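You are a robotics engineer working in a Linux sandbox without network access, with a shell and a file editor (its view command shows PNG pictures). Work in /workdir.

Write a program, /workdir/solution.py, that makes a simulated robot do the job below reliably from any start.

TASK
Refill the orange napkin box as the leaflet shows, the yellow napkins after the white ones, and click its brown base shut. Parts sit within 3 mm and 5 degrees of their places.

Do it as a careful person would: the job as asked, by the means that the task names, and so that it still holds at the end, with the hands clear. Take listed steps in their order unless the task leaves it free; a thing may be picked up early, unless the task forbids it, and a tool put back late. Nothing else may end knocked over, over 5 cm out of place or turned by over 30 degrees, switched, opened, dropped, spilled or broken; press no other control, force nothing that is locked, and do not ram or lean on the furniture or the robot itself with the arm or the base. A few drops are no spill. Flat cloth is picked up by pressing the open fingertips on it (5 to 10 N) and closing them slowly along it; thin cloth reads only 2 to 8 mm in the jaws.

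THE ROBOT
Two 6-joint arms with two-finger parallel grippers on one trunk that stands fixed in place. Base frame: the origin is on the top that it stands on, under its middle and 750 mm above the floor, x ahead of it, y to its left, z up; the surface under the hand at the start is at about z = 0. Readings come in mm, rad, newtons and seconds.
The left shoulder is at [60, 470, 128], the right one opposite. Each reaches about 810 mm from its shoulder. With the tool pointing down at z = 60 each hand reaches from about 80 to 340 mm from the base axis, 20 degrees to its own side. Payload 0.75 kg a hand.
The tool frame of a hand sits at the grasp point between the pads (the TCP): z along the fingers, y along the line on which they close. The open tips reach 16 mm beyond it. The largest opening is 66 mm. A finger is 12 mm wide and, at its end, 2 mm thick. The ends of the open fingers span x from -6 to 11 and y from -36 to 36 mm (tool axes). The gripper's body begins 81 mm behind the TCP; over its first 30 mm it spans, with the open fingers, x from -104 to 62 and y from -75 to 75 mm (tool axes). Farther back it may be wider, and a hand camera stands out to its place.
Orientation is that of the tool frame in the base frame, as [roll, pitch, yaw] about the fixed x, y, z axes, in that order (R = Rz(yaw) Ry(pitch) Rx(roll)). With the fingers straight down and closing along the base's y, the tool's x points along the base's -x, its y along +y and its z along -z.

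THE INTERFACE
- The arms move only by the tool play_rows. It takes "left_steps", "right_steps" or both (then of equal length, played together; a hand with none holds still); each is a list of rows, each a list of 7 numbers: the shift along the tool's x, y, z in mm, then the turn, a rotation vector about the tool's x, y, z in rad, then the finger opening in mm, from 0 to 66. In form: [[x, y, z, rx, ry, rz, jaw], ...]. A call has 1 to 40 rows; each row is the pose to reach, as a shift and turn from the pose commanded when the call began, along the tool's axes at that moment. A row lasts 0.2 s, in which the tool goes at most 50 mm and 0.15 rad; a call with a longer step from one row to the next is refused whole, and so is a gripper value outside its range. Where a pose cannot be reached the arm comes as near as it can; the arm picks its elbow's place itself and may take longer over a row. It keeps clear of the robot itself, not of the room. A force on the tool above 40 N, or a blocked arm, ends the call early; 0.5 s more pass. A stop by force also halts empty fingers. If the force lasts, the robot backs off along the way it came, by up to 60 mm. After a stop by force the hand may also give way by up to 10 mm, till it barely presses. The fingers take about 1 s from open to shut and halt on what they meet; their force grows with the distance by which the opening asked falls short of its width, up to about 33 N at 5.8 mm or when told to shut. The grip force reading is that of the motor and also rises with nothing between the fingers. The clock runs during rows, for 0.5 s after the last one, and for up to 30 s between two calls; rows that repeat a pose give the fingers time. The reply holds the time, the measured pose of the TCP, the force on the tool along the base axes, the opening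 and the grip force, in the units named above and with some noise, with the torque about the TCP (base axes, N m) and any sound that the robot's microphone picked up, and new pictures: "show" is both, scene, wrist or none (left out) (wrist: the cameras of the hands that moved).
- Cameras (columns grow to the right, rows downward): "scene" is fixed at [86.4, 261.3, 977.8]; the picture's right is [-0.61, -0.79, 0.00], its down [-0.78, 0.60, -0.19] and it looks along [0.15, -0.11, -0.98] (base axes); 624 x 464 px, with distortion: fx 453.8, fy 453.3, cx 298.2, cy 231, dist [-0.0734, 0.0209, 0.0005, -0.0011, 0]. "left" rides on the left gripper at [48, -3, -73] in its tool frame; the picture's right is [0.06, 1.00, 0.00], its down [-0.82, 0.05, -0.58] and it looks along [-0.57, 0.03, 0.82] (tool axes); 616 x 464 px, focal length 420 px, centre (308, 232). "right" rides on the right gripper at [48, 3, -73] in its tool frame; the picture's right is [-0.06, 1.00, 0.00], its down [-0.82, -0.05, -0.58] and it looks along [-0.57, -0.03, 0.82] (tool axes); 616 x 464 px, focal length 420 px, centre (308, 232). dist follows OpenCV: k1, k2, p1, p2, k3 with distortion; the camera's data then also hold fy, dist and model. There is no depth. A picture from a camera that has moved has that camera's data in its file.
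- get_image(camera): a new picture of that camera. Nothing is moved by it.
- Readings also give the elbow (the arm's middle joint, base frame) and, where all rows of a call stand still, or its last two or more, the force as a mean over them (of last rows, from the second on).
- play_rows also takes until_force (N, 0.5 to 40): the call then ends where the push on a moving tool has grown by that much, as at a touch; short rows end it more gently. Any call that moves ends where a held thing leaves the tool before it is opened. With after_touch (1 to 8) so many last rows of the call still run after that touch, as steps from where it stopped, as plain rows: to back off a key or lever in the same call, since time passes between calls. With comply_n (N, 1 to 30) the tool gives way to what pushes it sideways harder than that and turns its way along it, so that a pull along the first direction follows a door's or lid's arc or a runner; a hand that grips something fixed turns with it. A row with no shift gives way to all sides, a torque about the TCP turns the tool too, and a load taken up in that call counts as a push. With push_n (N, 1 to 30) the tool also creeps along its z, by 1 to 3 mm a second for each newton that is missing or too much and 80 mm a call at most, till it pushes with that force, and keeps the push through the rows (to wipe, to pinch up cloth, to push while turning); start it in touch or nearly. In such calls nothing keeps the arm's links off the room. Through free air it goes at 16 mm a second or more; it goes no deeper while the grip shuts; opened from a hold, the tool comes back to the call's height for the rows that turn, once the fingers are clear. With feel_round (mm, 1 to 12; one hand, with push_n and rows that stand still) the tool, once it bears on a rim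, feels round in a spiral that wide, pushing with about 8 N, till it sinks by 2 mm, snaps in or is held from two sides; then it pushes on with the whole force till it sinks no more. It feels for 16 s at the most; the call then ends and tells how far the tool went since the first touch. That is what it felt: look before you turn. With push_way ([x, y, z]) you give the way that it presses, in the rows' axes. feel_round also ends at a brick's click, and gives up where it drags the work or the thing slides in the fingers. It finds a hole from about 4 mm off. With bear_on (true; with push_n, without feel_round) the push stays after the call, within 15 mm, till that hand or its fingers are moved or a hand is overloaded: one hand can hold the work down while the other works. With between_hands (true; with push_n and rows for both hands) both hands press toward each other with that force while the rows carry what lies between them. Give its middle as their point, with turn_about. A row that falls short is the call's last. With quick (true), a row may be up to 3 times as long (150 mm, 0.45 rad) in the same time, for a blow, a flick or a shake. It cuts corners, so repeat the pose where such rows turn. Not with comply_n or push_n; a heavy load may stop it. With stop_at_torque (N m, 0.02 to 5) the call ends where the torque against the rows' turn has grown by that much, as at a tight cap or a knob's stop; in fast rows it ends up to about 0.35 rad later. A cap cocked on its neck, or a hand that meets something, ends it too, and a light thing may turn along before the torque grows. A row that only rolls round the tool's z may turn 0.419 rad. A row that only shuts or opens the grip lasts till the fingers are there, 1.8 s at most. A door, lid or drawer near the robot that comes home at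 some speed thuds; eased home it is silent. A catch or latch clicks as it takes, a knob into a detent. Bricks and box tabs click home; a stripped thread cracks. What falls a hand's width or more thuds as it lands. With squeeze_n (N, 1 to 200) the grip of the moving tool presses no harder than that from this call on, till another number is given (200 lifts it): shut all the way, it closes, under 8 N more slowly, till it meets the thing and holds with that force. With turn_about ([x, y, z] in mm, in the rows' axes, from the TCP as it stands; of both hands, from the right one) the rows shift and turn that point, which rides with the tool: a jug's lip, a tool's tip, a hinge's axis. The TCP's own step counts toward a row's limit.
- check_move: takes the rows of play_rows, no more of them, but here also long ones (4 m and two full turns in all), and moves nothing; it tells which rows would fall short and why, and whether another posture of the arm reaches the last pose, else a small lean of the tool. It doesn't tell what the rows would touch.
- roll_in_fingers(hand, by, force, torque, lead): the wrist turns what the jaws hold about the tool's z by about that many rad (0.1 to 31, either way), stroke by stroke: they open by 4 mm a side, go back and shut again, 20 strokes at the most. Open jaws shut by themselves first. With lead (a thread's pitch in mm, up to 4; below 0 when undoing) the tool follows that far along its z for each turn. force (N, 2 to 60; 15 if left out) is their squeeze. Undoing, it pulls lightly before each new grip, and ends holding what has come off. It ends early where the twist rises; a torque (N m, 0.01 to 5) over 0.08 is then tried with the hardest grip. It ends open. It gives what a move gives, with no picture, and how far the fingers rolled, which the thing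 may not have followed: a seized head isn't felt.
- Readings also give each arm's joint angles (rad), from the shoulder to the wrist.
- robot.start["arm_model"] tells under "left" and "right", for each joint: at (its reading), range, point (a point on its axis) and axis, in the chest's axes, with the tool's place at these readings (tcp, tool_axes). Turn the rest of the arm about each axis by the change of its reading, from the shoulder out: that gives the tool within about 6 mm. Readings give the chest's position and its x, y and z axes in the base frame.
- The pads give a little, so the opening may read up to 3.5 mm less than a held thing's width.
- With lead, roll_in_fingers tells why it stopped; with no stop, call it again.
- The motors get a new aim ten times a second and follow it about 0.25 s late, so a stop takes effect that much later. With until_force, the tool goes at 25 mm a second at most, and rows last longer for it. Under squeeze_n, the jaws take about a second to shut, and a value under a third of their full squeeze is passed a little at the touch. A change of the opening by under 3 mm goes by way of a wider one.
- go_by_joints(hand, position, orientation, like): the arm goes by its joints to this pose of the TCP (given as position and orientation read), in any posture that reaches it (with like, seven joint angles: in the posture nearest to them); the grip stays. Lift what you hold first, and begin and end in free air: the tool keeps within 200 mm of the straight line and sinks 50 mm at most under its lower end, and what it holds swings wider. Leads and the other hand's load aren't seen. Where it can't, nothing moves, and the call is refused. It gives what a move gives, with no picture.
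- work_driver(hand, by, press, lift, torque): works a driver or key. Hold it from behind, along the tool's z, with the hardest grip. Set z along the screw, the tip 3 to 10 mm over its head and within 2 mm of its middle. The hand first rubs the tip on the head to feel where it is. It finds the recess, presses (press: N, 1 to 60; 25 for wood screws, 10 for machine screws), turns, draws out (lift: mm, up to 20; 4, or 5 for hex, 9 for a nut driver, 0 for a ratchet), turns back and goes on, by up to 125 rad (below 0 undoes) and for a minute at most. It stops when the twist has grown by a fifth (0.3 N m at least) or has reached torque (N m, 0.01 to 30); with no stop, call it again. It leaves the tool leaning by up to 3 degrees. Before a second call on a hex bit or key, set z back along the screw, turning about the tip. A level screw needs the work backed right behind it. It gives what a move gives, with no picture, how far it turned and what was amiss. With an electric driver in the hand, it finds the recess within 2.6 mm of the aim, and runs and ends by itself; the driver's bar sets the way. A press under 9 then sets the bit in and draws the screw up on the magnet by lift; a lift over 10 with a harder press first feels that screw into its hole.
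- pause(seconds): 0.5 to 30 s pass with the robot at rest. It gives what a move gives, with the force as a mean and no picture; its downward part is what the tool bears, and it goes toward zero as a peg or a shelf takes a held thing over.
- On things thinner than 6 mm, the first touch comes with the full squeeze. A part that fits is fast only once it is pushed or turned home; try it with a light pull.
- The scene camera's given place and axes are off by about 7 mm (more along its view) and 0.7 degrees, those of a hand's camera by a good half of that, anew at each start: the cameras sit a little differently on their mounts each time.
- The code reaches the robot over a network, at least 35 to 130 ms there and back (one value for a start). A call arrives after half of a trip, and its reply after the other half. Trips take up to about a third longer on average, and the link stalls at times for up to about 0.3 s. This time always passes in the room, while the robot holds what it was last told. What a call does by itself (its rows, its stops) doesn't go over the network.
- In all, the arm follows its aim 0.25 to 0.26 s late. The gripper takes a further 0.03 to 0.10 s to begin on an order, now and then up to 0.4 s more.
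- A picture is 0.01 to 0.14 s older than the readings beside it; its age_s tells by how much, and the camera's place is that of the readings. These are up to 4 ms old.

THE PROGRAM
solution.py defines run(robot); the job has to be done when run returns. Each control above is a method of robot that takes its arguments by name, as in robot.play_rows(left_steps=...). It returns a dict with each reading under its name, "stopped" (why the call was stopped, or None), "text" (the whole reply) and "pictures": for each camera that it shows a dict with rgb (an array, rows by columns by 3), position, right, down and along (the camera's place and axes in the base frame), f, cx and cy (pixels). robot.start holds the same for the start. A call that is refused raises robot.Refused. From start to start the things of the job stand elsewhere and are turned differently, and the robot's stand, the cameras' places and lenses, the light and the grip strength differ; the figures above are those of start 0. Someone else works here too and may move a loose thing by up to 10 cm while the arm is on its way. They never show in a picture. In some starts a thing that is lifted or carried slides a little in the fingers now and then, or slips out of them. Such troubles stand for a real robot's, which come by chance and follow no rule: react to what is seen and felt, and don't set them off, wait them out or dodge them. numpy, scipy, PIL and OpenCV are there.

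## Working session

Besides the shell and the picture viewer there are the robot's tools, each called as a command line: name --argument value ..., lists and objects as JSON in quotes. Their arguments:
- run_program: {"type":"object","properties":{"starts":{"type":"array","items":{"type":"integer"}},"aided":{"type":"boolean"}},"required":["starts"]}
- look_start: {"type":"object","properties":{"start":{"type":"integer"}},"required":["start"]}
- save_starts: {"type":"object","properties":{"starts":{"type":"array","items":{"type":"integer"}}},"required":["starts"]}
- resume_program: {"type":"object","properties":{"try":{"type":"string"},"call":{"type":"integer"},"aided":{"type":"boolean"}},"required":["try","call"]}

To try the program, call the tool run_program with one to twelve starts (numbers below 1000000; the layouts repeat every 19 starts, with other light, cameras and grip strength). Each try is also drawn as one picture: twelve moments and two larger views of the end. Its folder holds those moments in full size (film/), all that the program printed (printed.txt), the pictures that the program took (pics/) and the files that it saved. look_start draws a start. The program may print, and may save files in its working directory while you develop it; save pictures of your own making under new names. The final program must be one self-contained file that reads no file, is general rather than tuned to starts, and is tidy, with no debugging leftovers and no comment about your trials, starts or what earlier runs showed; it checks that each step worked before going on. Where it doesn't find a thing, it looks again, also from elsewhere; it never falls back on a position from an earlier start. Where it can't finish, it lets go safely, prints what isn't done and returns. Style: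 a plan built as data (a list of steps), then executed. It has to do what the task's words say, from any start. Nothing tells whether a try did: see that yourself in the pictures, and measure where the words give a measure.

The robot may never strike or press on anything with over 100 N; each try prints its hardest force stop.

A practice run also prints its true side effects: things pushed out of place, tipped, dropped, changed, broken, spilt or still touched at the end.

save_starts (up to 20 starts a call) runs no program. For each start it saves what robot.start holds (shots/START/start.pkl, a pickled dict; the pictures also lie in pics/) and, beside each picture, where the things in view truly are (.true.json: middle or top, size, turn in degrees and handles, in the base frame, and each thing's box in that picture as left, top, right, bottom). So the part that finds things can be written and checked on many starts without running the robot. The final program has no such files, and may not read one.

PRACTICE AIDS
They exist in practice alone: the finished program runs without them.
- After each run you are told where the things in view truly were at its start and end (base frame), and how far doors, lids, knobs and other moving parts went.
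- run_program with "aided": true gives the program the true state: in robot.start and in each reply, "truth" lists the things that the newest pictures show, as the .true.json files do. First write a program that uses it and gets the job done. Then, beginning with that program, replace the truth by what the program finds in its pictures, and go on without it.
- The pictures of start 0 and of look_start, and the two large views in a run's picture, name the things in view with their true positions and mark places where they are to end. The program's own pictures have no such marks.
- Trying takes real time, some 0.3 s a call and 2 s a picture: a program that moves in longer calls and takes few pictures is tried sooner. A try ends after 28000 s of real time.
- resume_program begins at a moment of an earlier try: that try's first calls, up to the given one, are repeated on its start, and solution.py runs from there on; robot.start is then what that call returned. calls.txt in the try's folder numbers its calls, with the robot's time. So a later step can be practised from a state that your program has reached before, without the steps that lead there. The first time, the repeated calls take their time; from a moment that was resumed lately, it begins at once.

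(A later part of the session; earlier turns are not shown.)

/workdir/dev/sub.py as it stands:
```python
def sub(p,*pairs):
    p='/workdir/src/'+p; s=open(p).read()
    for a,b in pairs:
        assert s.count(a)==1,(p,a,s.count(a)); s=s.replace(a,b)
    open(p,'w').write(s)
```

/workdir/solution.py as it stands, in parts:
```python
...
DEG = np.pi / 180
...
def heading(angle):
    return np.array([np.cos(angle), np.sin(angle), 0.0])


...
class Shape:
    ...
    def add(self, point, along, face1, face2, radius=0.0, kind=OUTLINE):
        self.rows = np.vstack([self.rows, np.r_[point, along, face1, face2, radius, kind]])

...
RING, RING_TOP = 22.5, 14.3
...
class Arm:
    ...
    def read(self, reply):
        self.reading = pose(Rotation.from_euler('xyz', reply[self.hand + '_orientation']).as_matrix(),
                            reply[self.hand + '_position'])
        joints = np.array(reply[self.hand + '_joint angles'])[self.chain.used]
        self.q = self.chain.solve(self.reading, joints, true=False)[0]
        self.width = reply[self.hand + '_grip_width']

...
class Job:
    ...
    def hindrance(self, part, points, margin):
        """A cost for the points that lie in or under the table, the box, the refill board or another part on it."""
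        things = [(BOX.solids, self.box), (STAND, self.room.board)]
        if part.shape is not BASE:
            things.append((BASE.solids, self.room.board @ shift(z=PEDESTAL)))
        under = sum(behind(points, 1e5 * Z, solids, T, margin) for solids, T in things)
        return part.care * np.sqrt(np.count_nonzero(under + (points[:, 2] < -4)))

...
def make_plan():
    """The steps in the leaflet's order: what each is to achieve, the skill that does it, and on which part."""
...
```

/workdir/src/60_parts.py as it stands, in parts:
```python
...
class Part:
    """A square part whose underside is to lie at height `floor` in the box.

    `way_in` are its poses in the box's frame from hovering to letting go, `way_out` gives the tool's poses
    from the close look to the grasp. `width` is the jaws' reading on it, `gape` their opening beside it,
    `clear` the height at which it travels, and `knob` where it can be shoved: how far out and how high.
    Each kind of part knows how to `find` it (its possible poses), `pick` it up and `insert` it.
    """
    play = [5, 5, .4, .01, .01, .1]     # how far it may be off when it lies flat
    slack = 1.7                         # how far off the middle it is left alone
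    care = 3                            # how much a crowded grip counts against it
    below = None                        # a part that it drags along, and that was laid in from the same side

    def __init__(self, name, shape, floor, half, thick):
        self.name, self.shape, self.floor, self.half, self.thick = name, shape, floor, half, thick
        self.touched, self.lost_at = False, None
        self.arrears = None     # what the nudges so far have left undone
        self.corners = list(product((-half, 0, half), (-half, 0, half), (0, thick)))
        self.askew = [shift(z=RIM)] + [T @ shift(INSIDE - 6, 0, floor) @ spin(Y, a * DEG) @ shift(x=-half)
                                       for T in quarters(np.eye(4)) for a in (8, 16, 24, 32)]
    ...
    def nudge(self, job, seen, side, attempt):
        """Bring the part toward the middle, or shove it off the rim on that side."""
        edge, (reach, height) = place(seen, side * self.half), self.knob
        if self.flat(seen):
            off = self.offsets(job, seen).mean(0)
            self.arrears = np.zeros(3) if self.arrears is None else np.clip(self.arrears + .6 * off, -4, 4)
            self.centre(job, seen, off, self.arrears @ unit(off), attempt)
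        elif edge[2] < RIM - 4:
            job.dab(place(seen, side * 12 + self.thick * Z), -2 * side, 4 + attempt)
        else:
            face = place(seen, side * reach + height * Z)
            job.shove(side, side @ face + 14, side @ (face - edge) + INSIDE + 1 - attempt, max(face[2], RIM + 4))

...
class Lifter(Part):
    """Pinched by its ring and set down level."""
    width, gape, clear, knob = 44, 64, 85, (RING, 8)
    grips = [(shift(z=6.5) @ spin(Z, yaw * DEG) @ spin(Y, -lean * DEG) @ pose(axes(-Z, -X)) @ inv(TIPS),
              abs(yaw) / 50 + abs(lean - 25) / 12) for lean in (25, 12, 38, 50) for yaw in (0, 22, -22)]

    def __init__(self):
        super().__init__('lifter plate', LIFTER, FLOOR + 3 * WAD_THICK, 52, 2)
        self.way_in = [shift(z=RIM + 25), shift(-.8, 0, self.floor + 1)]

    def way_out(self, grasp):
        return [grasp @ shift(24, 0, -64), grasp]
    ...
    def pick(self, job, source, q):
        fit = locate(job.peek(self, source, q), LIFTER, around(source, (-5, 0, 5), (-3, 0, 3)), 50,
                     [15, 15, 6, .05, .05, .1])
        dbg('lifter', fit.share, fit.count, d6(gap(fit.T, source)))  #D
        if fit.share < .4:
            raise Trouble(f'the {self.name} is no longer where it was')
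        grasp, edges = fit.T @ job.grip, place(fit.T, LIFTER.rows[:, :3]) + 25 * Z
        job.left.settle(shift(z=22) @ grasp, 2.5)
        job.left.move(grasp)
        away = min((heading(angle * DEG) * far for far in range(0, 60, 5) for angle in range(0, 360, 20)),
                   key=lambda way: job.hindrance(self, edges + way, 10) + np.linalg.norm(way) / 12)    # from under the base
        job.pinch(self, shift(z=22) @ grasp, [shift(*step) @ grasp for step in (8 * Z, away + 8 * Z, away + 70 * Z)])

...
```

```bash
cd /workdir; cat src/10_geometry.py src/20_vision.py src/30_things.py
```

```text
"""Refill the orange napkin box: two white wads, the yellow wad, the lifter plate, then the snap base.

The left hand carries the parts. The right hand's camera watches them against the box, so every
placement is steered by what is seen and not by the arms' own readings. Lengths are in mm.
"""
from contextlib import suppress
from functools import partial
from itertools import product

import cv2
import numpy as np
from scipy.spatial.transform import Rotation

X, Y, Z = np.eye(3)
DEG = np.pi / 180


class Trouble(Exception):
    """A step did not work out."""


class OutOfReach(Trouble):
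    """An arm has no way to a place, and has not set out for it."""


# ---------------------------------------------------------------- poses

def unit(v):
    v = np.asarray(v, float)
    return v / (np.linalg.norm(v, axis=-1, keepdims=True) + 1e-12)


def turn(vector):
    return cv2.Rodrigues(np.asarray(vector, float))[0]


def turn_of(R):
    return Rotation.from_matrix(R).as_rotvec()


def pose(R=None, p=(0, 0, 0)):
    T = np.eye(4)
    T[:3, :3] = np.eye(3) if R is None else R
    T[:3, 3] = p
    return T


def shift(x=0.0, y=0.0, z=0.0):
    return pose(p=(x, y, z))


def spin(axis, angle):
    return pose(turn(axis * angle))


def inv(T):
    return pose(T[:3, :3].T, -T[:3, :3].T @ T[:3, 3])


def place(T, points):
    return np.asarray(points, float) @ T[:3, :3].T + T[:3, 3]


def gap(A, B):
    """Shift and rotation vector that take pose B to pose A."""
    return np.r_[A[:3, 3] - B[:3, 3], turn_of(A[:3, :3] @ B[:3, :3].T)]


def nudged(T, d):
    return pose(turn(d[3:]) @ T[:3, :3], T[:3, 3] + d[:3])


def axes(z, x):
    z = unit(z)
    x = unit(x - z * np.dot(x, z))
    return np.column_stack([x, np.cross(z, x), z])


def heading(angle):
    return np.array([np.cos(angle), np.sin(angle), 0.0])


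def yaw_of(T):
    return np.arctan2(T[1, 0], T[0, 0])


def level(x, y, z, yaw):
    return pose(turn(Z * yaw), (x, y, z))


def tilt_of(T):
    return np.arccos(np.clip(T[2, 2], -1, 1))


def levelled(T, within=np.pi):
    """The nearest level pose, if the tilt is within that angle."""
    if tilt_of(T) > within:
        return T
    return pose(turn(np.cross(T[:3, 2], Z) / np.sinc(tilt_of(T) / np.pi)) @ T[:3, :3], T[:3, 3])


def quarters(T):
    return [T @ spin(Z, k * np.pi / 2) for k in range(4)]


def squared_to(T, yaw):
    """The pose of a square thing, turned by quarters so that its x axis is nearest to that yaw."""
    return T @ spin(Z, np.round((yaw - yaw_of(T)) / (np.pi / 2)) * np.pi / 2)


# ---------------------------------------------------------------- pictures

def band(x, a, b, c, d):
    return np.clip(np.minimum((x - a) / (b - a), (d - x) / (d - c)), 0, 1)


# Soft colour classes over log(red / green), log(green / blue), brightness and that of the dull greys.
TONES = {
    'orange': lambda a, b, v, _: np.maximum(
        band(a + np.maximum(v - 150, 0) / 700, .36, .48, 1.4, 1.7) * band(b, .1, .25, 3, 4),
        band(a, .03, .1, 3, 4) * band(b, .03, .1, 3, 4) * band(v, 225, 245, 300, 400)),     # washed out by glare
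    'brown': lambda a, b, v, _: band(a, .05, .11, .42, .5) * band(a - b, .03, .09, .3, .4),
    'yellow': lambda a, b, v, _: band(a, -.1, 0, .33, .45) * band(b - a, .25, .45, 3, 4),
    'white': lambda a, b, v, _: (band(a, -.2, -.1, .22, .38) * band(b, -.3, -.2, .35, .55)
                                 * band(v, 30, 70, 300, 400)),
    'pale': lambda a, b, v, dull: (band(a, -.13, -.08, .08, .14) * band(b, -.2, -.13, .08, .16)
                                   * band(v / dull, .9, 1.5, 30, 40)),
    'dark': lambda a, b, v, _: (band(a, -.25, -.15, .12, .22) * band(b, -.3, -.2, .15, .3)
                                * band(v, -9, -1, 90, 140)),
}


def sample(image, uv):
    uv = np.asarray(uv, np.float32)
    grid = uv.reshape(len(uv), -1, 2)
    out = cv2.remap(image, grid[..., 0], grid[..., 1], cv2.INTER_LINEAR, borderMode=cv2.BORDER_REPLICATE)
    return out.reshape(uv.shape[:-1] + image.shape[2:])


class View:
    """A picture with its camera. `grey` is the camera's colour cast, `mask` hides the own fingers."""

    def __init__(self, picture, grey=None):
        R = np.column_stack([picture['right'], picture['down'], picture['along']])
        self.pose = pose(Rotation.from_matrix(R).as_matrix(), picture['position'])
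        self.f = np.array([picture['f'], picture.get('fy', picture['f'])])
        self.centre = np.array([picture['cx'], picture['cy']])
        self.dist = np.asarray(picture.get('dist', np.zeros(5)), float)
        self.raw = picture['rgb']  #D
        self.rgb = cv2.GaussianBlur(picture['rgb'].astype(np.float32), (0, 0), .7)
        self.height, self.width = self.rgb.shape[:2]
        logs = np.log(self.rgb + 6)
        a, b = logs[..., 0] - logs[..., 1], logs[..., 1] - logs[..., 2]
        self.bright = self.rgb.max(2)
        if grey is None:
            plain = (np.abs(a) < .2) & (np.abs(b) < .3) & (self.bright > 45) & (self.bright < 200)
            grey = float(np.median(a[plain])), float(np.median(b[plain]))
        self.grey, self.a, self.b = grey, a - grey[0], b - grey[1]
        self.mask = np.zeros((self.height, self.width), bool)
        self.cache = {}

    @property
    def eye(self):
        return self.pose[:3, 3]

    def tone(self, name):
        if name not in self.cache:
            plain = self.bright[(np.abs(self.a) < .15) & (np.abs(self.b) < .25) & (self.bright > 45) & ~self.mask]
            dull = np.percentile(plain, 25) if len(plain) else 70
            self.cache[name] = TONES[name](self.a, self.b, self.bright, dull).astype(np.float32)
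        return self.cache[name]

    def project(self, points):
        c = place(inv(self.pose), points)
        x = c[..., :2] / np.maximum(c[..., 2:], 1)
        if self.dist.any():
            k1, k2, p1, p2, k3 = self.dist
            u, v, r = x[..., :1], x[..., 1:], np.minimum((x * x).sum(-1, keepdims=True), 2)
            x = x * (1 + r * (k1 + r * (k2 + r * k3))) + np.concatenate(
                [2 * p1 * u * v + p2 * (r + 2 * u * u), p1 * (r + 2 * v * v) + 2 * p2 * u * v], -1)
        return x * self.f + self.centre

    def shows(self, uv):
        seen = (uv > 3).all(1) & (uv[:, 0] < self.width - 4) & (uv[:, 1] < self.height - 4)
        px = uv[seen].round().astype(int)
        seen[seen] = ~self.mask[px[:, 1], px[:, 0]]
        return seen

    def edge_maps(self, tone):
        """Half-size maps, for 16 edge directions, of outlines of that colour and of edges within it."""
        if (tone, 'edges') not in self.cache:
            gx, gy = cv2.Sobel(self.rgb, -1, 1, 0) / 4, cv2.Sobel(self.rgb, -1, 0, 1) / 4
            xx, xy, yy = (gx * gx).sum(2), (gx * gy).sum(2), (gy * gy).sum(2)
            full = np.sqrt(xx + yy) + 1e-3
            strength = full / (full + 4 + .08 * self.bright) * ~self.mask
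            maps = []
            for angle in np.arange(16) * np.pi / 8:
                c, s = float(np.cos(angle)), float(np.sin(angle))
                share = (xx * c * c + 2 * xy * c * s + yy * s * s) / (full * full)
                inner, outer = (cv2.warpAffine(self.tone(tone), np.float32([[1, 0, d * c], [0, 1, d * s]]),
                                               (self.width, self.height)) for d in (2.5, -2.5))
                edge = strength * share * share * share * inner
                maps.append([cv2.GaussianBlur(cv2.dilate(m, np.ones((5, 5))), (0, 0), 1.5)[::2, ::2]
                             for m in (edge * (1 - .85 * outer), edge)])
            self.cache[tone, 'edges'] = np.array(maps, np.float32)
        return self.cache[tone, 'edges']


# ---------------------------------------------------------------- shapes, and fitting them to pictures

# Kinds of edges: the thing's colour lies only inside, at least inside, only outside, or outside a brighter ridge.
OUTLINE, CREASE, SPOT, RIDGE = range(4)


class Shape:
    """Points along a thing's edges (with the normals of the faces that meet there) and its solid blocks."""

    def __init__(self, tone):
        self.tone, self.rows, self.solids = tone, np.zeros((0, 14)), []

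    def add(self, point, along, face1, face2, radius=0.0, kind=OUTLINE):
        self.rows = np.vstack([self.rows, np.r_[point, along, face1, face2, radius, kind]])

    def block(self, half, low, high, top=None, bottom=None, corner=None, kind=OUTLINE):
        """A square block; top, bottom and corner are the radii of those edges (None leaves them out)."""
        span = np.linspace(3.5 - half, half - 3.5, int(half / 2))
        for quarter in range(4):
            out = heading(quarter * np.pi / 2)
            along = np.cross(Z, out)
            for radius, z, face in ((top, high, Z), (bottom, low, -Z)):
                for u in span if radius is not None else ():
                    self.add(out * half + along * u + Z * z - (out + face) * radius, along, out, face,
                             radius, kind)
            for z in np.arange(low + 3, high - 2, 4) if corner is not None else ():
                self.add((out + along) * (half - corner) + Z * z, Z, out, along, corner, kind)
        self.solids.append(((-half, -half, low), (half, half, high)))
        return self

    def ridges(self, out, spots, z, side=1, yaw=0.0):
        """Four straight ridges, a quarter turn apart, that far out from the middle."""
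        for quarter in range(4):
            way = heading(yaw + quarter * np.pi / 2)
            for u in spots:
                self.add(way * out + np.cross(Z, way) * u + Z * z, np.cross(Z, way), side * way, Z, 0, RIDGE)
        return self

    def circle(self, middle, radius, count, kind, side=1):
        for angle in np.arange(count) * 2 * np.pi / count:
            out = heading(angle)
            self.add(np.add(middle, out * radius), np.cross(Z, out), side * out, Z, 0, kind)
        return self


def behind(points, eye, solids, T, margin=0.0):
    """Which points are hidden from the eye by blocks that stand at pose T."""
    points = place(inv(T), points)
    ray = place(inv(T), eye) - points + 1e-9
    hidden = np.zeros(len(points), bool)
    for low, high in solids:
        a, b = (np.subtract(low, margin) - points) / ray, (np.add(high, margin) - points) / ray
        hidden |= np.maximum(np.minimum(a, b).max(1), 0) < np.minimum(np.maximum(a, b).min(1), 1)
    return hidden


def visible_edges(view, shape, T, others=()):
    """The shape's edge points that show: their kinds, places, pixels and outward directions in the picture."""
    rows = shape.rows
    points, radius, kind = place(T, rows[:, :3]), rows[:, 12:13], rows[:, 13]
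    along, face1, face2 = (rows[:, k:k + 3] @ T[:3, :3].T for k in (3, 6, 9))
    sight = unit(view.eye - points)
    front1, front2 = (face1 * sight).sum(1) > 0, (face2 * sight).sum(1) > 0
    rim = (front1 != front2)[:, None]
    out = unit(np.cross(along, sight))
    out *= np.sign((out * np.where(rim, face1 + face2, face1)).sum(1))[:, None]
    points = points + np.where(rim, out, unit(face1 + face2)) * radius
    keep = np.where(kind == RIDGE, front1 & front2, rim[:, 0] | ((kind != OUTLINE) & front2))
    keep &= ~behind(points + (face1 + face2) * (.3 + .45 * radius), view.eye, shape.solids, T)
    for solids, where in others:
        keep &= ~behind(points, view.eye, solids, where, 1.2)
    uv = view.project(points)
    normal = unit((view.project(points + along) - uv)[:, ::-1] * [1, -1])
    normal *= np.sign(((view.project(points + out) - uv) * normal).sum(1))[:, None]
    keep &= view.shows(uv)
    return kind[keep], points[keep], uv[keep], normal[keep]


def nearest_edges(view, tone, kind, uv, normal, reach):
    """For each point, how many pixels outward the best matching edge lies, and how clear it is."""
    steps = np.arange(-reach - 3, reach + 4)
    line = uv[:, None] + steps[:, None] * normal[:, None]
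    aside = normal[:, None, ::-1] * [1, -1]
    colour = (sample(view.rgb, line - aside) + sample(view.rgb, line + aside)) / 2
    slope = np.linalg.norm(colour[:, 2:] - colour[:, :-2], axis=2)
    before, here, after = slope[:, 1:-3], slope[:, 2:-2], slope[:, 3:-1]
    match = sample(view.tone(tone), line)
    inner, outer = match[:, :-6], match[:, 6:]
    match = np.choose(kind.astype(int)[:, None], [inner * (1 - .85 * outer), inner, outer * (1 - .85 * inner),
                                                  outer * (colour[:, 2:-4] - colour[:, 4:-2]).sum(2).clip(0, 1)])
    score = here / (here + 4 + .08 * colour[:, 3:-3].max(2)) * match * ((here >= before) & (here > after))
    if tone == 'orange':        # where the red rises and falls again, it is the bright rim's inner edge
        red = colour[..., 0]
        score *= (kind != OUTLINE)[:, None] | (red[:, 4:-2] < red[:, 2:-4] - 3) | (red[:, 6:] > red[:, 4:-2] - 3)
    steps = steps[3:-3]
    best = np.arange(len(uv)), (score * np.exp(-.6 * (steps / reach) ** 2)).argmax(1)
    bend = np.minimum(before[best] - 2 * here[best] + after[best], -1e-6)
    return steps[best[1]] + np.clip(.5 * (before[best] - after[best]) / bend, -.5, .5), score[best]


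class Fit:
    """A pose, the share of the shape's visible edges that the picture confirms, and how many those are."""

    def __init__(self, T, share=0.0, count=0.0):
        self.T, self.share, self.count = T, share, count

    @property
    def merit(self):
        return self.share * self.count / (self.count + 12)


def refine(view, shape, T, doubt, others=(), prior=None, reaches=(9, 6, 4, 3, 2, 2)):
    """Pull a pose onto the picture's edges; `doubt` (3 shifts, 3 turns) ties it to the prior pose."""
    prior, tie = T if prior is None else prior, np.diag(1 / np.square(doubt))
    for reach in reaches:
        kind, points, uv, normal = visible_edges(view, shape, T, others)
        if len(uv) < 10:
            return Fit(T)
        offset, score = nearest_edges(view, shape.tone, kind, uv, normal, reach)
        clear = np.clip((score - .15) / .35, 0, 1)
        G = np.stack([((view.project(points + a / 10) - uv) * normal).sum(1) * 10 for a in (X, Y, Z)], 1)
        J, step, pull = np.hstack([G, np.cross(points - T[:3, 3], G)]), np.zeros(6), tie @ gap(prior, T)
        for width in np.array([1, .5, .3, .25]) * reach:
            weighted = J.T * (clear / (1 + ((offset - J @ step) / width) ** 2) ** 2)
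            step = np.linalg.solve(weighted @ J + tie, weighted @ offset + pull)
        T = nudged(T, step)
    confirmed = clear * (np.abs(offset - J @ step) < 1)
    fit = Fit(T, confirmed.mean(), confirmed.sum())
    fit.dots = uv + normal * (J @ step)[:, None], confirmed  #D
    return fit


def slide(view, shape, guesses, pixels, others=()):
    """Slide each guessed outline over the picture; gives the poses where they match best, best first."""
    r = int(pixels / 2)
    maps = np.pad(view.edge_maps(shape.tone), ((0, 0), (0, 0), (r, r), (r, r)))
    found = []
    for T in guesses:
        kind, _, uv, normal = visible_edges(view, shape, T, others)
        if len(uv) < 20:
            continue
        sector = (np.round(np.arctan2(normal[:, 1], normal[:, 0]) * 8 / np.pi) + 8 * (kind >= SPOT)) % 16
        votes = np.zeros((2 * r + 1, 2 * r + 1), np.float32)
        for (x, y), k, inner in zip((uv / 2).round().astype(int), sector.astype(int), kind % 2):
            votes += maps[k, int(inner), y:y + 2 * r + 1, x:x + 2 * r + 1]
        y, x = np.unravel_index(votes.argmax(), votes.shape)
        c = place(inv(view.pose), T[:3, 3])
        aside = np.r_[2 * (np.array([x, y]) - r) / view.f * c[2], 0]
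        found.append((votes[y, x] / (len(uv) + 15), pose(T[:3, :3], T[:3, 3] + view.pose[:3, :3] @ aside), T))
    return [(T, guess) for _, T, guess in sorted(found, key=lambda f: -f[0])]


def locate(view, shape, guesses, pixels, doubt, others=(), tries=4):
    """The best fit of a shape within so many pixels of the guessed poses."""
    fits = [refine(view, shape, T, doubt, others, guess)
            for T, guess in slide(view, shape, guesses, pixels, others)[:tries]]
    best = max(fits, key=lambda f: f.merit, default=Fit(guesses[0]))
    dbg_fit(view, shape, best)  #D
    return best


def around(T, lifts=(0,), yaws=(0,), tilts=(0,)):
    """Variants of a pose: lifted by mm, turned and tilted by degrees."""
    return [nudged(T, np.r_[0, 0, z, a * DEG, b * DEG, yaw * DEG])
            for z in lifts for yaw in yaws for a in tilts for b in tilts]


def hunt(view, shape, middle, reach, doubt, lifts=(0,), tilts=(0,)):
    """Search for a thing of any yaw within `reach` (x, y) of a point at its height."""
    cell = np.linalg.norm(middle - view.eye) / 6
    xs, ys = (np.linspace(-r, r, 2 * int(np.ceil(r / cell)) + 1)[1::2] for r in reach)
    guesses = [T for x, y, yaw in product(xs, ys, range(0, 90, 9))
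               for T in around(level(*(middle + [x, y, 0]), yaw * DEG), lifts, (0,), tilts)]
    return locate(view, shape, guesses, view.f[0] / 5, doubt, tries=8)


def find_near(view, shape, T):
    """Search for a level thing that should be at pose T, but may have been moved."""
    fit = locate(view, shape, around(T, (-15, 0, 15), (-8, 0, 8), (-4, 4)), 130, [40, 40, 25, .1, .1, .2])
    if fit.share < .65:
        fit = max(fit, hunt(view, shape, T[:3, 3], (110, 110), [60, 60, 15, .1, .1, .2]), key=lambda f: f.merit)
    return fit


def find_fallen(view, shape, T):
    """Search around pose T for a thing that may lie aslant or on top of another."""
    return hunt(view, shape, T[:3, 3] * [1, 1, 0], (110, 110), [60, 60, 20, .2, .2, .2], (8, 35, 62), (-18, 0, 18))


# ---------------------------------------------------------------- the things of the job

RIM, INSIDE, FLOOR = 60.0, 55.5, 2.5    # box: height, half its inner width, its floor's thickness
WAD_HALF, WAD_THICK = 52.5, 14.0
BOARD, PEDESTAL = 8.0, 38.0             # heights on which the lifter and the base's flange lie
FLANGE, SKIRT, SKIRT_DEPTH = 59.5, 55.0, 8.0
RING, RING_TOP = 22.5, 14.3
RACK_MIDDLE, RACK_HALF = np.array([284, 0, 25]), np.array([70, 42, 25])     # from the pedestal's foot
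RACK = [(RACK_MIDDLE - RACK_HALF, RACK_MIDDLE + RACK_HALF * [1, 1, .5])]
STAND = [((-68, -70, 0), (352, 70, BOARD)), ((-35, -33, 0), (35, 33, PEDESTAL))]
STANDING = pose(axes(X, -Z), Z * 61) @ shift(z=-WAD_THICK / 2)      # a wad in the rack: its own x points down

BOX = Shape('orange').block(58, 0, RIM, top=.35, bottom=1.7, corner=3.1).ridges(55.6, range(-52, 53, 4), RIM, -1)
# Blur displaces the rim's thin inner lines, so measuring goes by the outline alone.
BOX_OUTLINE = Shape('orange').block(58, 0, RIM, top=.2, bottom=2.2, corner=3.1)
COVERED_BOX = (Shape('orange').block(58, 0, RIM - 2.2, bottom=1.7, corner=3.1)
               .block(58, 0, RIM - 2.2, top=0, kind=SPOT).block(FLANGE, RIM, RIM + 3.5))
LIFTER = (Shape('dark').block(52, 0, 2, top=.3, kind=CREASE)
          .circle(Z * RING_TOP, RING, 36, RIDGE).circle(Z * RING_TOP, 19.7, 36, RIDGE, -1)
          .ridges(.8, range(27, 64, 4), 5, 1, np.pi / 4).ridges(-.8, range(27, 64, 4), 5, -1, np.pi / 4)
          .block(18, 2, RING_TOP - .5))
BASE = Shape('brown').block(FLANGE, 0, 3.5, top=.7, bottom=.7).block(SKIRT, -SKIRT_DEPTH, 0, bottom=.4)
for foot in range(4):
    BASE.circle(heading((foot + .5) * np.pi / 2) * 62.3 + Z * 5, 8, 32, SPOT)

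# The inner face of a fully open finger, in the tool's frame.
FINGER = np.array([[17.1, 53.4, -26], [9.4, 33, 16.5], [-.8, 33, 16.3], [-16.4, 37.2, -26]])


def near_walls(view, box):
    """The walls that can hide what lies in the box: those that the camera sees from outside."""
    return [([((57, -58, 0), (58, 58, RIM + 1))], T) for T in quarters(box) if place(inv(T), view.eye)[0] > INSIDE]


def finger_outlines(eye):
    """The open fingers' edges as a shape, for a camera at that place in the tool's frame."""
    shape = Shape('dark')
    for corners in (FINGER, FINGER * [1, -1, 1]):
        for a, b in zip(corners, corners[1:]):
            for point in a + np.linspace(.08, .92, int(np.linalg.norm(b - a) / 1.2))[:, None] * (b - a):
                sight = unit(eye - point)
                out = unit(np.cross(b - a, sight))
                out *= np.sign(out @ (point - corners.mean(0)))
                shape.add(point, unit(b - a), unit(out + sight), unit(out - sight), kind=CREASE)
    return shape


def finger_mask(view):
    """The pixels that the open fingers cover, for a view posed in the tool's frame."""
    mask = np.zeros((view.height, view.width), np.uint8)
    for corners in (FINGER, FINGER * [1, -1, 1]):
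        uv = view.project(corners)
        uv[[0, 3]] = uv[[1, 2]] + unit(uv[[0, 3]] - uv[[1, 2]]) * 900
        cv2.fillPoly(mask, [uv.round().astype(np.int32)], 1)
    return cv2.dilate(mask, np.ones((9, 9))) > 0
```

```bash
cd /workdir; cat src/40_arm.py src/45_routes.py; cat dev/build.py
```

```text
# ---------------------------------------------------------------- the arms

# Points on the outside of a hand, in the tool's frame: fingertips, rail, camera mounts and wrist.
HAND = np.array([[4, y, 16] for y in (-35, 35)]
                + [[x, y, z] for x in (-35, 0, 35) for y in (-75, 0, 75) for z in (-81, -111)]
                + [[x, y, z] for x in (-104, 62) for y in (-25, 25) for z in (-81, -135)]
                + [[x, y, z] for x in (-35, 35) for y in (-35, 35) for z in (-170, -225)], float)
OPEN_HAND = np.vstack([HAND] + [edge * [1, side, 1] for edge in np.linspace(FINGER[:2], FINGER[[1, 3]], 6)
                                for side in (1, -1)])

TIPS = shift(4.3, 0, 16.4)      # the middle between the fingertips

RUN_UP = np.array([8, 16, 16, 10, 10, 10]) / 1000           # turns after which the joints slide evenly
SOFTNESS = np.array([5, 3.5, 3.5, 15, 15, 15]) / 1000       # rad for each N m


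def hand_blocks(width):
    """Blocks that enclose the hand at that opening, in the tool's frame."""
    blocks = [((-104, -75, -140), (62, 75, -81))]
    for x, out, low, high in (((-8, 16), 13, -10, 18), ((-22, 24), 31, -81, -10)):
        near, far = width / 2 - 2, width / 2 + out
        blocks += [((x[0], near, low), (x[1], far, high)), ((x[0], -far, low), (x[1], -near, high))]
    return blocks


class Chain:
    """An arm's six joints. `offsets` are the joints' reading errors, as far as they turn the tool."""

    def __init__(self, start, hand):
        model = start['arm_model'][hand]
        chest = pose(np.transpose(start['chest axes']), start['chest position'])
        self.used = np.any(model['axis'], axis=1)
        self.zero = np.array(model['at'])[self.used]
        self.low, self.high = np.array(model['range'])[self.used].T
        self.axis = unit(np.array(model['axis'])[self.used] @ chest[:3, :3].T)
        self.point = place(chest, model['point'])[self.used]
        tip = chest @ pose(np.transpose(model['tool_axes']), model['tcp'])
        self.tip = pose(Rotation.from_matrix(tip[:3, :3]).as_matrix(), tip[:3, 3])
        self.offsets = np.zeros(6)

    def forward(self, q):
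        """The tool's pose as it reads, and the joints' axes and places."""
        R, p, axis, point = np.eye(3), np.zeros(3), np.zeros((6, 3)), np.zeros((6, 3))
        for k, angle in enumerate(q - self.zero):
            axis[k], point[k] = R @ self.axis[k], R @ self.point[k] + p
            R = R @ turn(self.axis[k] * angle)
            p = point[k] - R @ self.point[k]
        return pose(R, p) @ self.tip, axis, point

    def tool(self, q, true=True):
        """The tool's pose, with or without the offsets, and its Jacobian."""
        T, axis, point = self.forward(q)
        sweep = np.cross(axis, T[:3, 3] - point)
        if true:
            turned, axis, _ = self.forward(q + self.offsets)
            T[:3, :3] = turned[:3, :3]
        return T, np.hstack([sweep, axis]).T

    def solve(self, T, q, true=True, limited=True):
        """Joint angles near q that give the pose, and by how many mm they miss it."""
        scale, slack = np.repeat([1.0, 200.0], 3), np.repeat([-.03, -.03 if limited else 9], 3)
        for _ in range(30):
            reached, J = self.tool(q, true)
            miss = gap(T, reached) * scale
            if np.linalg.norm(miss) < .05:
                break
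            J = J * scale[:, None]
            step = np.linalg.solve(J.T @ J + 16 * np.eye(6), J.T @ miss)
            q = np.clip(q + step / max(1, np.abs(step).max() / .5), self.low - slack, self.high + slack)
        return q, np.linalg.norm(miss)

    def posture(self, T):
        """Joint angles for a pose. The wrist is always bent the same way, so it never passes its straight posture."""
        wrist = T[:3, 3] - 200 * T[:3, 2] - self.point[1]
        q = np.array([np.arctan2(wrist[1], wrist[0]) * np.sign(self.axis[0, 2]), 0, 1.5, 0, .8, 0])
        q[5] = turn_of(self.forward(q)[0][:3, :3].T @ T[:3, :3])[2] * np.sign(self.axis[5] @ self.tip[:3, 2])
        q = self.solve(T, q, limited=False)[0]
        if q[4] < 0:
            q = q * [1, 1, 1, 1, -1, 1] + np.array([0, 0, 0, 1, 0, 1]) * np.pi
        return self.solve(T, np.clip((q + np.pi) % (2 * np.pi) - np.pi, self.low, self.high))[0]

    def levers(self, q):
        """The lever of the hand's weight about each joint, in units of 100 mm."""
        T, axis, point = self.forward(q)
        return np.cross(axis, place(T, (-10, 0, -100)) - point)[:, 2] / 100


class Drag:
    """How far each joint's command must lead it: sag under the hand's weight, and friction. Learnt on the way."""

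    def __init__(self, chain):
        self.chain = chain
        self.terms = np.array([[0, 0, 3, 0], [8, 6.5, 5, 2.6], [-7, 0, 2, 1.2],
                               [0, 7, 1.5, 2], [0, 10, 3, 0], [0, 0, 2.5, 0]]) / 1000
        self.doubt = np.array([np.diag(np.square(np.array(d) / 1000)) for d in (
            [1, 0, 1, 0], [4, 1.5, 3, .7], [4, 1, 2, .5], [2, 3, 1, 1], [2, 3, 1, 1], [2, 0, 1, 0])])

    def factors(self, q, way):
        lever = self.chain.levers(q)
        return np.column_stack([np.ones(6), lever, way, way * np.abs(lever)])

    def lead(self, q, way=np.zeros(6)):
        return (self.terms * self.factors(q, way)).sum(1)

    def learn(self, q, lead, way):
        for k in np.flatnonzero(way):
            P, H = self.doubt[k], self.factors(q, way)[k]
            surprise = lead[k] - H @ self.terms[k]
            if abs(surprise) < .04:
                P[0, 0] += 1e-6
                gain = P @ H / (H @ P @ H + 1.5e-6)
                self.terms[k] += gain * surprise
                P -= np.outer(gain, H @ P)


class Arm:
    """One arm with its hand and camera. It drives each joint past its friction to make it arrive."""

    def __init__(self, robot, hand):
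        self.robot, self.hand, self.chain = robot, hand, Chain(robot.start, hand)
        self.jaw, self.heard, self.partner = 66.0, '', None
        self.offset_doubt = np.diag(np.square(np.array([1, 1, 1, 3, 2, 3]) * DEG))
        self.drag = Drag(self.chain)
        self.read(robot.start)
        self.command = self.reading
        self.fit_camera(robot.start['pictures'][hand])

    def take(self, reply):
        """Note the reply to a move. The resting arm creeps, so its readings are renewed too."""
        self.reply = reply
        self.heard += ' '.join(line for line in reply['text'].splitlines() if line.startswith('heard'))
        self.read(reply)
        self.partner.read(reply)

    def read(self, reply):
        self.reading = pose(Rotation.from_euler('xyz', reply[self.hand + '_orientation']).as_matrix(),
                            reply[self.hand + '_position'])
        joints = np.array(reply[self.hand + '_joint angles'])[self.chain.used]
        self.q = self.chain.solve(self.reading, joints, true=False)[0]
        self.width = reply[self.hand + '_grip_width']

    @property
    def tool(self):
        return self.chain.tool(self.q)[0]

    def body(self, q, load=()):
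        """Points on the hand, on what it carries (tool frame) and along the forearm."""
        T, _, joints = self.chain.forward(q)
        return np.vstack([place(T, np.vstack([HAND, *load])), np.linspace(joints[2], joints[4], 6)])

    def fit_camera(self, picture):
        """Find where the camera sits on the hand from the outline of the open fingers."""
        view = View(picture)
        view.pose = inv(self.reading) @ view.pose
        fit = locate(view, finger_outlines(view.eye), [shift(x, 0, z) for x in (-6, 0, 6) for z in range(-15, 16, 3)],
                     40, [5, 5, 5, .003, .003, .003], tries=16)
        dbg(self.hand, 'fingers', fit.share, d6(gap(fit.T, np.eye(4))))  #D
        view.pose = self.mount = inv(fit.T) @ view.pose if fit.share > .3 else view.pose
        self.grey, self.mask = view.grey, finger_mask(view)

    def view(self):
        view = View(self.robot.get_image(camera=self.hand)['pictures'][self.hand], self.grey)
        view.pose, view.mask = self.tool @ self.mount, self.mask
        return view

    def learn_turn(self, seen, true, doubt):
        """A thing was seen at one pose and truly stands turned like the other: correct the joint offsets."""
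        in_tool, J = inv(self.tool) @ seen, self.chain.tool(self.q)[1][3:]
        P = self.offset_doubt + np.eye(6) * (.2 * DEG) ** 2
        gain = P @ J.T @ np.linalg.inv(J @ P @ J.T + np.diag(np.square(doubt)))
        self.chain.offsets = self.chain.offsets + gain @ gap(true, seen)[3:]
        self.offset_doubt = P - gain @ J @ P
        return self.tool @ in_tool

    def play(self, poses, jaws):
        """Send commanded poses as rows."""
        for first in range(0, len(poses), 40):
            steps = [inv(self.command) @ T for T in poses[first:first + 40]]
            rows = [np.r_[S[:3, 3], turn_of(S[:3, :3]), jaw].tolist() for S, jaw in zip(steps, jaws[first:])]
            self.take(self.robot.play_rows(**{self.hand + '_steps': rows}))
            self.command, self.jaw = poses[first + len(rows) - 1], rows[-1][6]
            self.check()

    def check(self):
        if self.reply['stopped']:
            self.command = self.reading
            self.drag.doubt[:, 0, 0] += 1e-4
            raise Trouble(f'the {self.hand} arm was stopped: {self.reply["stopped"]}')

    def follow(self, path, jaw=None, pace=1.0, free=True):
        """Run along a list of joint angles, then leave the motors at the middle of their friction."""
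        knots = np.array([self.q] + list(path))
        tips = [self.chain.forward(q)[0] for q in knots]
        spans = [gap(B, A) for A, B in zip(tips, tips[1:])]
        cost = np.cumsum([0] + [max(np.linalg.norm(d[:3]) / 26, np.linalg.norm(d[3:]) / .08,
                                    np.abs(dq).max() / .15, .8) for d, dq in zip(spans, np.diff(knots, axis=0))])
        rows = cost[-1] / pace
        ramp = min(3.0, max(rows, 1.0))
        times = np.linspace(0, 1, int(np.ceil(rows + ramp)) * 2 + 1)[1::2]
        speed = np.minimum(np.minimum(times, 1 - times) * len(times) / ramp, 1)
        joints = np.array([np.interp(np.cumsum(speed) / speed.sum() * cost[-1], cost, k) for k in knots.T]).T
        ways, way, turned, run = [], np.zeros(6), self.q, self.q
        for q in joints:
            moved = np.abs(q - turned) > .0008
            run = np.where(moved & (np.sign(q - turned) != way), turned, run)
            way, turned = np.where(moved, np.sign(q - turned), way), np.where(moved, q, turned)
            ways.append(way)
        sent = [q + self.drag.lead(q, way) for q, way in zip(joints, ways[1:] + ways[-1:])]
        poses = []
        for q in sent + sent[-1:] * 2 + [joints[-1] + self.drag.lead(joints[-1])]:
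            poses += between(poses[-1] if poses else self.command, self.chain.forward(q)[0], 48, .14)
        jaws = np.interp(range(1, len(poses) + 1), [0, len(sent)], [self.jaw, self.jaw if jaw is None else jaw])
        self.play(poses, jaws)
        if np.linalg.norm(gap(self.reading, tips[-1])[:3]) > 25:
            raise Trouble(f'the {self.hand} arm fell short')
        if free:
            self.drag.learn(self.q, sent[-1] - self.q, way * (np.abs(joints[-1] - run) > .7 * RUN_UP))

    def line(self, *targets):
        """Joint angles along straight lines through these poses."""
        path, q, at = [], self.q, self.tool
        for target in targets:
            for T in between(at, target, 15, .06):
                q, miss = self.chain.solve(T, q)
                if miss > 6:
                    raise OutOfReach(f'the {self.hand} arm cannot reach {T[:3, 3].round()}')
                path.append(q)
            at = target
        return path

    def move(self, *targets, **options):
        self.follow(self.line(*targets), **options)
        dbg('  moved', self.hand, d6(gap(self.tool, targets[-1])))  #D

    def settle(self, T, within=np.inf, jaw=None):
        """Arrive at a pose in free air as exactly as the joints allow: each takes a short run-up from above."""
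        for _ in range(3):
            path = self.line(T)
            down = np.linalg.lstsq(self.chain.tool(path[-1])[1], [0, 0, -1, 0, 0, 0], rcond=1e-5)[0]
            run_up = RUN_UP * np.where(down < -2e-4, -1, 1)
            self.follow(path[:-2] + [path[-1] - run_up, path[-1] - run_up, path[-1]], jaw)
            dbg('  settled', self.hand, d6(gap(self.tool, T)))  #D
            if np.linalg.norm(gap(self.tool, T)[:3]) < within:
                return

    def swing(self, q, splits=2):
        """Go to a posture by the joints, in free air."""
        sent, like = q + self.drag.lead(q, np.sign(q - self.q) * (np.abs(q - self.q) > .01)), np.zeros(7)
        T, like[self.chain.used] = self.chain.forward(sent)[0], sent
        try:
            self.take(self.robot.go_by_joints(
                hand=self.hand, position=T[:3, 3].tolist(), like=like.tolist(),
                orientation=Rotation.from_matrix(T[:3, :3]).as_euler('xyz').tolist()))
        except self.robot.Refused as refusal:
            dbg('  refused', refusal)  #D
            if not splits:
                raise Trouble(f'the {self.hand} arm finds no way: {refusal}')
            self.swing((self.q + q) / 2, splits - 1)
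            return self.swing(q, splits - 1)
        self.command = T
        dbg('  swing', self.hand, (self.q / DEG).round(), (self.q - q) * 1000, self.reply['time_s'])  #D
        self.check()

    def rest(self):
        """Command the pose in which the arm stands. A slip that stopped the last call may stop this one too."""
        try:
            self.swing(self.q)
        except Trouble:
            self.swing(self.q)

    def wind_up(self):
        """How far the soft joints are wound up for each newton with which the fingertips lean straight down."""
        T, J = self.chain.tool(self.q)
        return SOFTNESS * (J.T @ np.r_[-Z, np.cross(T[:3, :3] @ TIPS[:3, 3], -Z)]) / 1000

    def press(self, force):
        """Lean the fingertips straight down on what they touch, with that many newtons."""
        target = self.chain.forward(self.q + self.drag.lead(self.q) + force * self.wind_up())[0]
        poses = between(self.command, target, 4, .02) + [target] * 2
        self.play(poses, [self.jaw] * len(poses))

    def grip(self, jaw):
        self.play([self.command] * 2, [jaw] * 2)


def between(A, B, step, angle):
    """Evenly spaced poses from A (left out) to B."""
    d = gap(B, A)
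    count = int(max(np.linalg.norm(d[:3]) / step, np.linalg.norm(d[3:]) / angle)) + 1
    return [nudged(A, d * k / count) for k in range(1, count + 1)]


# ---------------------------------------------------------------- postures and routes

NOTHING = np.zeros((0, 3))
STRETCHED = .4              # an elbow bent by less than this makes the arm hard to steer
SHOULDER = np.eye(6)[1]     # the joint that lowers the whole arm


def looking(target, azimuth, elevation, distance):
    """The tool pose from which its camera sees the target from that direction and distance."""
    ahead, pitch = heading(azimuth), elevation + 35 * DEG
    sight = ahead * np.cos(elevation) - Z * np.sin(elevation)
    R = axes(ahead * np.cos(pitch) - Z * np.sin(pitch), -ahead * np.sin(pitch) - Z * np.cos(pitch))
    return pose(R, target - sight * (distance - 87))


def spacing(points, other):
    return np.linalg.norm(points[:, None] - other, axis=2).min(initial=np.inf)


class Room:
    """What stands about the arms. `board` is the refill board's frame: at its pedestal, x toward the rack."""

    def __init__(self, board):
        self.board = board

    def crowding(self, points, other):
        """By how many mm these points come too near the trunk, the leaflet, the rack or the other arm."""
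        x, y, z = points.T
        off_rack = np.maximum(np.abs(place(inv(self.board), points) - RACK_MIDDLE) - RACK_HALF, 0)
        return max(0, 105 - np.hypot(x, y).min(), (x - self.board[0, 3] - 80 - .5 * z).max(),
                   25 - np.linalg.norm(off_rack[2:], axis=1).min(), 75 - spacing(points, other))

    def rate(self, arm, poses, other=NOTHING):
        """A cost for passing through the poses, low where the arm is at ease and has room; and its first posture."""
        cost = 0
        first = q = arm.chain.posture(poses[0])
        for T in poses:
            before, (q, miss) = q, arm.chain.solve(T, q)
            limit = np.minimum(q - arm.chain.low, arm.chain.high - q).min()
            cost = max(cost, miss + 12 * max(0, .5 - q[4]) + 8 * max(0, .4 - limit) + 2 * max(0, .9 - q[2])
                       + 15 * max(0, STRETCHED - q[2]) + self.crowding(arm.body(q), other) / 6
                       + np.abs(q - before).max())
        return cost, first

    def go(self, arm, options, needed=NOTHING):
        """Travel to the easiest of these (pose, penalty), clear of the room that the other arm has or will need."""
        other = np.vstack([arm.partner.body(arm.partner.q), needed])
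        rated = [(*self.rate(arm, [T], other), T, penalty) for T, penalty in options]
        cost, q, T, _ = min(rated, key=lambda r: r[0] + r[3] + .3 * np.abs(r[1] - arm.q).max())
        dbg('go', arm.hand, cost, (q / DEG).round())  #D
        if cost > 15:
            raise OutOfReach(f'the {arm.hand} arm cannot get there')
        self.travel(arm, T, q, 150)

    def travel(self, arm, T, q, height, load=()):
        """Go to pose T in a posture near q, with hand and load above that height on the way."""
        def stations(q, backs):
            """Postures above that one, and drawn back toward the shoulder, with the cost of each detour."""
            at, lowest = arm.chain.tool(q)[0], arm.body(q, load)[:, 2].min()
            homeward = unit((arm.chain.point[0] - at[:3, 3]) * [1, 1, 0])
            for extra, back in product((0, 40, 90), backs):
                k, miss = arm.chain.solve(shift(*homeward * back + max(0, height + extra - lowest) * Z) @ at, q)
                yield k, (extra + back) / 8 + 10 * miss + 300 * max(0, STRETCHED - k[2])

        other, goal, routes = arm.partner.body(arm.partner.q), arm.chain.solve(T, q)[0], []
        for (first, before), (last, after) in product(stations(arm.q, [0]), stations(goal, [0, 80])):
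            for lean in (0, .25, .5):
                via = (first + last) / 2 - lean * SHOULDER
                postures = np.vstack([np.linspace(first, via, 8), np.linspace(via, last, 8)])
                bodies = [arm.body(k, load) for k in postures]
                faults = sum(max(0, height - 8 - b[:, 2].min()) + self.crowding(b, other) for b in bodies)
                cost = 3 * faults + before + after + 30 * lean
                routes.append((cost, first, [via, last] if lean else [last], bodies))
        _, first, stops, bodies = min(routes, key=lambda route: route[0])
        if spacing(np.vstack(bodies), other) < min(35, spacing(arm.body(arm.q, load), other) - 10):
            raise OutOfReach(f'the {arm.hand} arm cannot get past the other one')
        if np.abs(first - arm.q).max() > .01:
            arm.follow(np.linspace(arm.q, first, 4)[1:])
        for stop in stops:
            arm.swing(stop)
        arm.settle(T)
import sys,glob,re
def build(final=False,extra=None):
    parts=[open(f).read() for f in sorted(glob.glob('/workdir/src/*.py'))]
    s=''.join(parts)
    if final: return ''.join(l for l in s.splitlines(True) if not l.rstrip().endswith('#D'))
    s=parts[0]+open('/workdir/dev/dbg.py').read()+''.join(parts[1:])
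    if extra: s+='\n'+open(extra).read()
    s+='''
_run=run
def run(robot):
    spy=Spy(robot)
    try: _run(spy)
    except Exception as e:
        import traceback; print('CRASH', repr(e), [(f.name, f.lineno) for f in traceback.extract_tb(e.__traceback__)][1:])
    finally: spy.dump()
''' if 'def run(' in s else ''
    return s
if __name__=='__main__':
    a=sys.argv[1:] 
    open('/workdir/solution.py','w').write(build(a==['final'],a[0] if a and a[0]!='final' else None))
```

```bash
cd /workdir; python3 - <<'E'
exec(open('/workdir/dev/sub.py').read())
sub('60_parts.py',
("""        away = min((heading(angle * DEG) * far for far in range(0, 60, 5) for angle in range(0, 360, 20)),
                   key=lambda way: job.hindrance(self, edges + way, 10) + np.linalg.norm(way) / 12)    # from under the base
""","""        # Its edge may lie under the base, so it is drawn clear before it goes up.
        away = min((heading(angle * DEG) * far for far in range(0, 60, 5) for angle in range(0, 360, 20)),
                   key=lambda way: job.hindrance(self, edges + way, 10) + np.linalg.norm(way) / 12)
"""),
("""    slack = 1.7                         # how far off the middle it is left alone
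""","""    slack = 1.7                         # how far off the middle it is left alone
    leeway = 4                          # how much farther a nudge may go where earlier ones fell short
"""),
("""            self.arrears = np.zeros(3) if self.arrears is None else np.clip(self.arrears + .6 * off, -4, 4)
""","""            self.arrears = (np.zeros(3) if self.arrears is None
                            else np.clip(self.arrears + .6 * off, -self.leeway, self.leeway))
"""),
("""    width, gape, clear, knob = 44, 64, 85, (RING, 8)
""","""    width, gape, clear, knob, leeway = 44, 64, 85, (RING, 8), 7
"""))
E
python3 dev/build.py final; awk 'length>120{print FNR": "length}' solution.py; grep -n "dbg\|#D" solution.py; wc -l solution.py; python3 - <<'E'
import ast,re
src=open('/workdir/solution.py').read()
t=ast.parse(src)
names=set()
for n in ast.walk(t):
    if isinstance(n,(ast.FunctionDef,ast.ClassDef)): names.add(n.name)
    if isinstance(n,ast.Name) and isinstance(n.ctx,ast.Store): names.add(n.id)
    if isinstance(n,ast.Attribute) and isinstance(n.ctx,ast.Store): names.add(n.attr)
    if isinstance(n,ast.arg): names.add(n.arg)
for n in sorted(names):
    if len(re.findall(r'\b'+re.escape(n)+r'\b',src))<2: print('once',n)
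# unused locals
for f in ast.walk(t):
    if isinstance(f,ast.FunctionDef):
        st={n.id for n in ast.walk(f) if isinstance(n,ast.Name) and isinstance(n.ctx,ast.Store)}|{a.arg for a in f.args.args}
        ld={n.id for n in ast.walk(f) if isinstance(n,ast.Name) and isinstance(n.ctx,ast.Load)}
        u=st-ld-{'_','self'}
        if u: print(f.name,u)
import importlib.util
sp=importlib.util.spec_from_file_location('s','/workdir/solution.py');m=importlib.util.module_from_spec(sp);sp.loader.exec_module(m);print('ok',len(m.make_plan()))
E
```

```text
1476 solution.py
offsets {'job'}
centre {'attempt', 'seen'}
home {'job', 'attempt'}
ok 8
```

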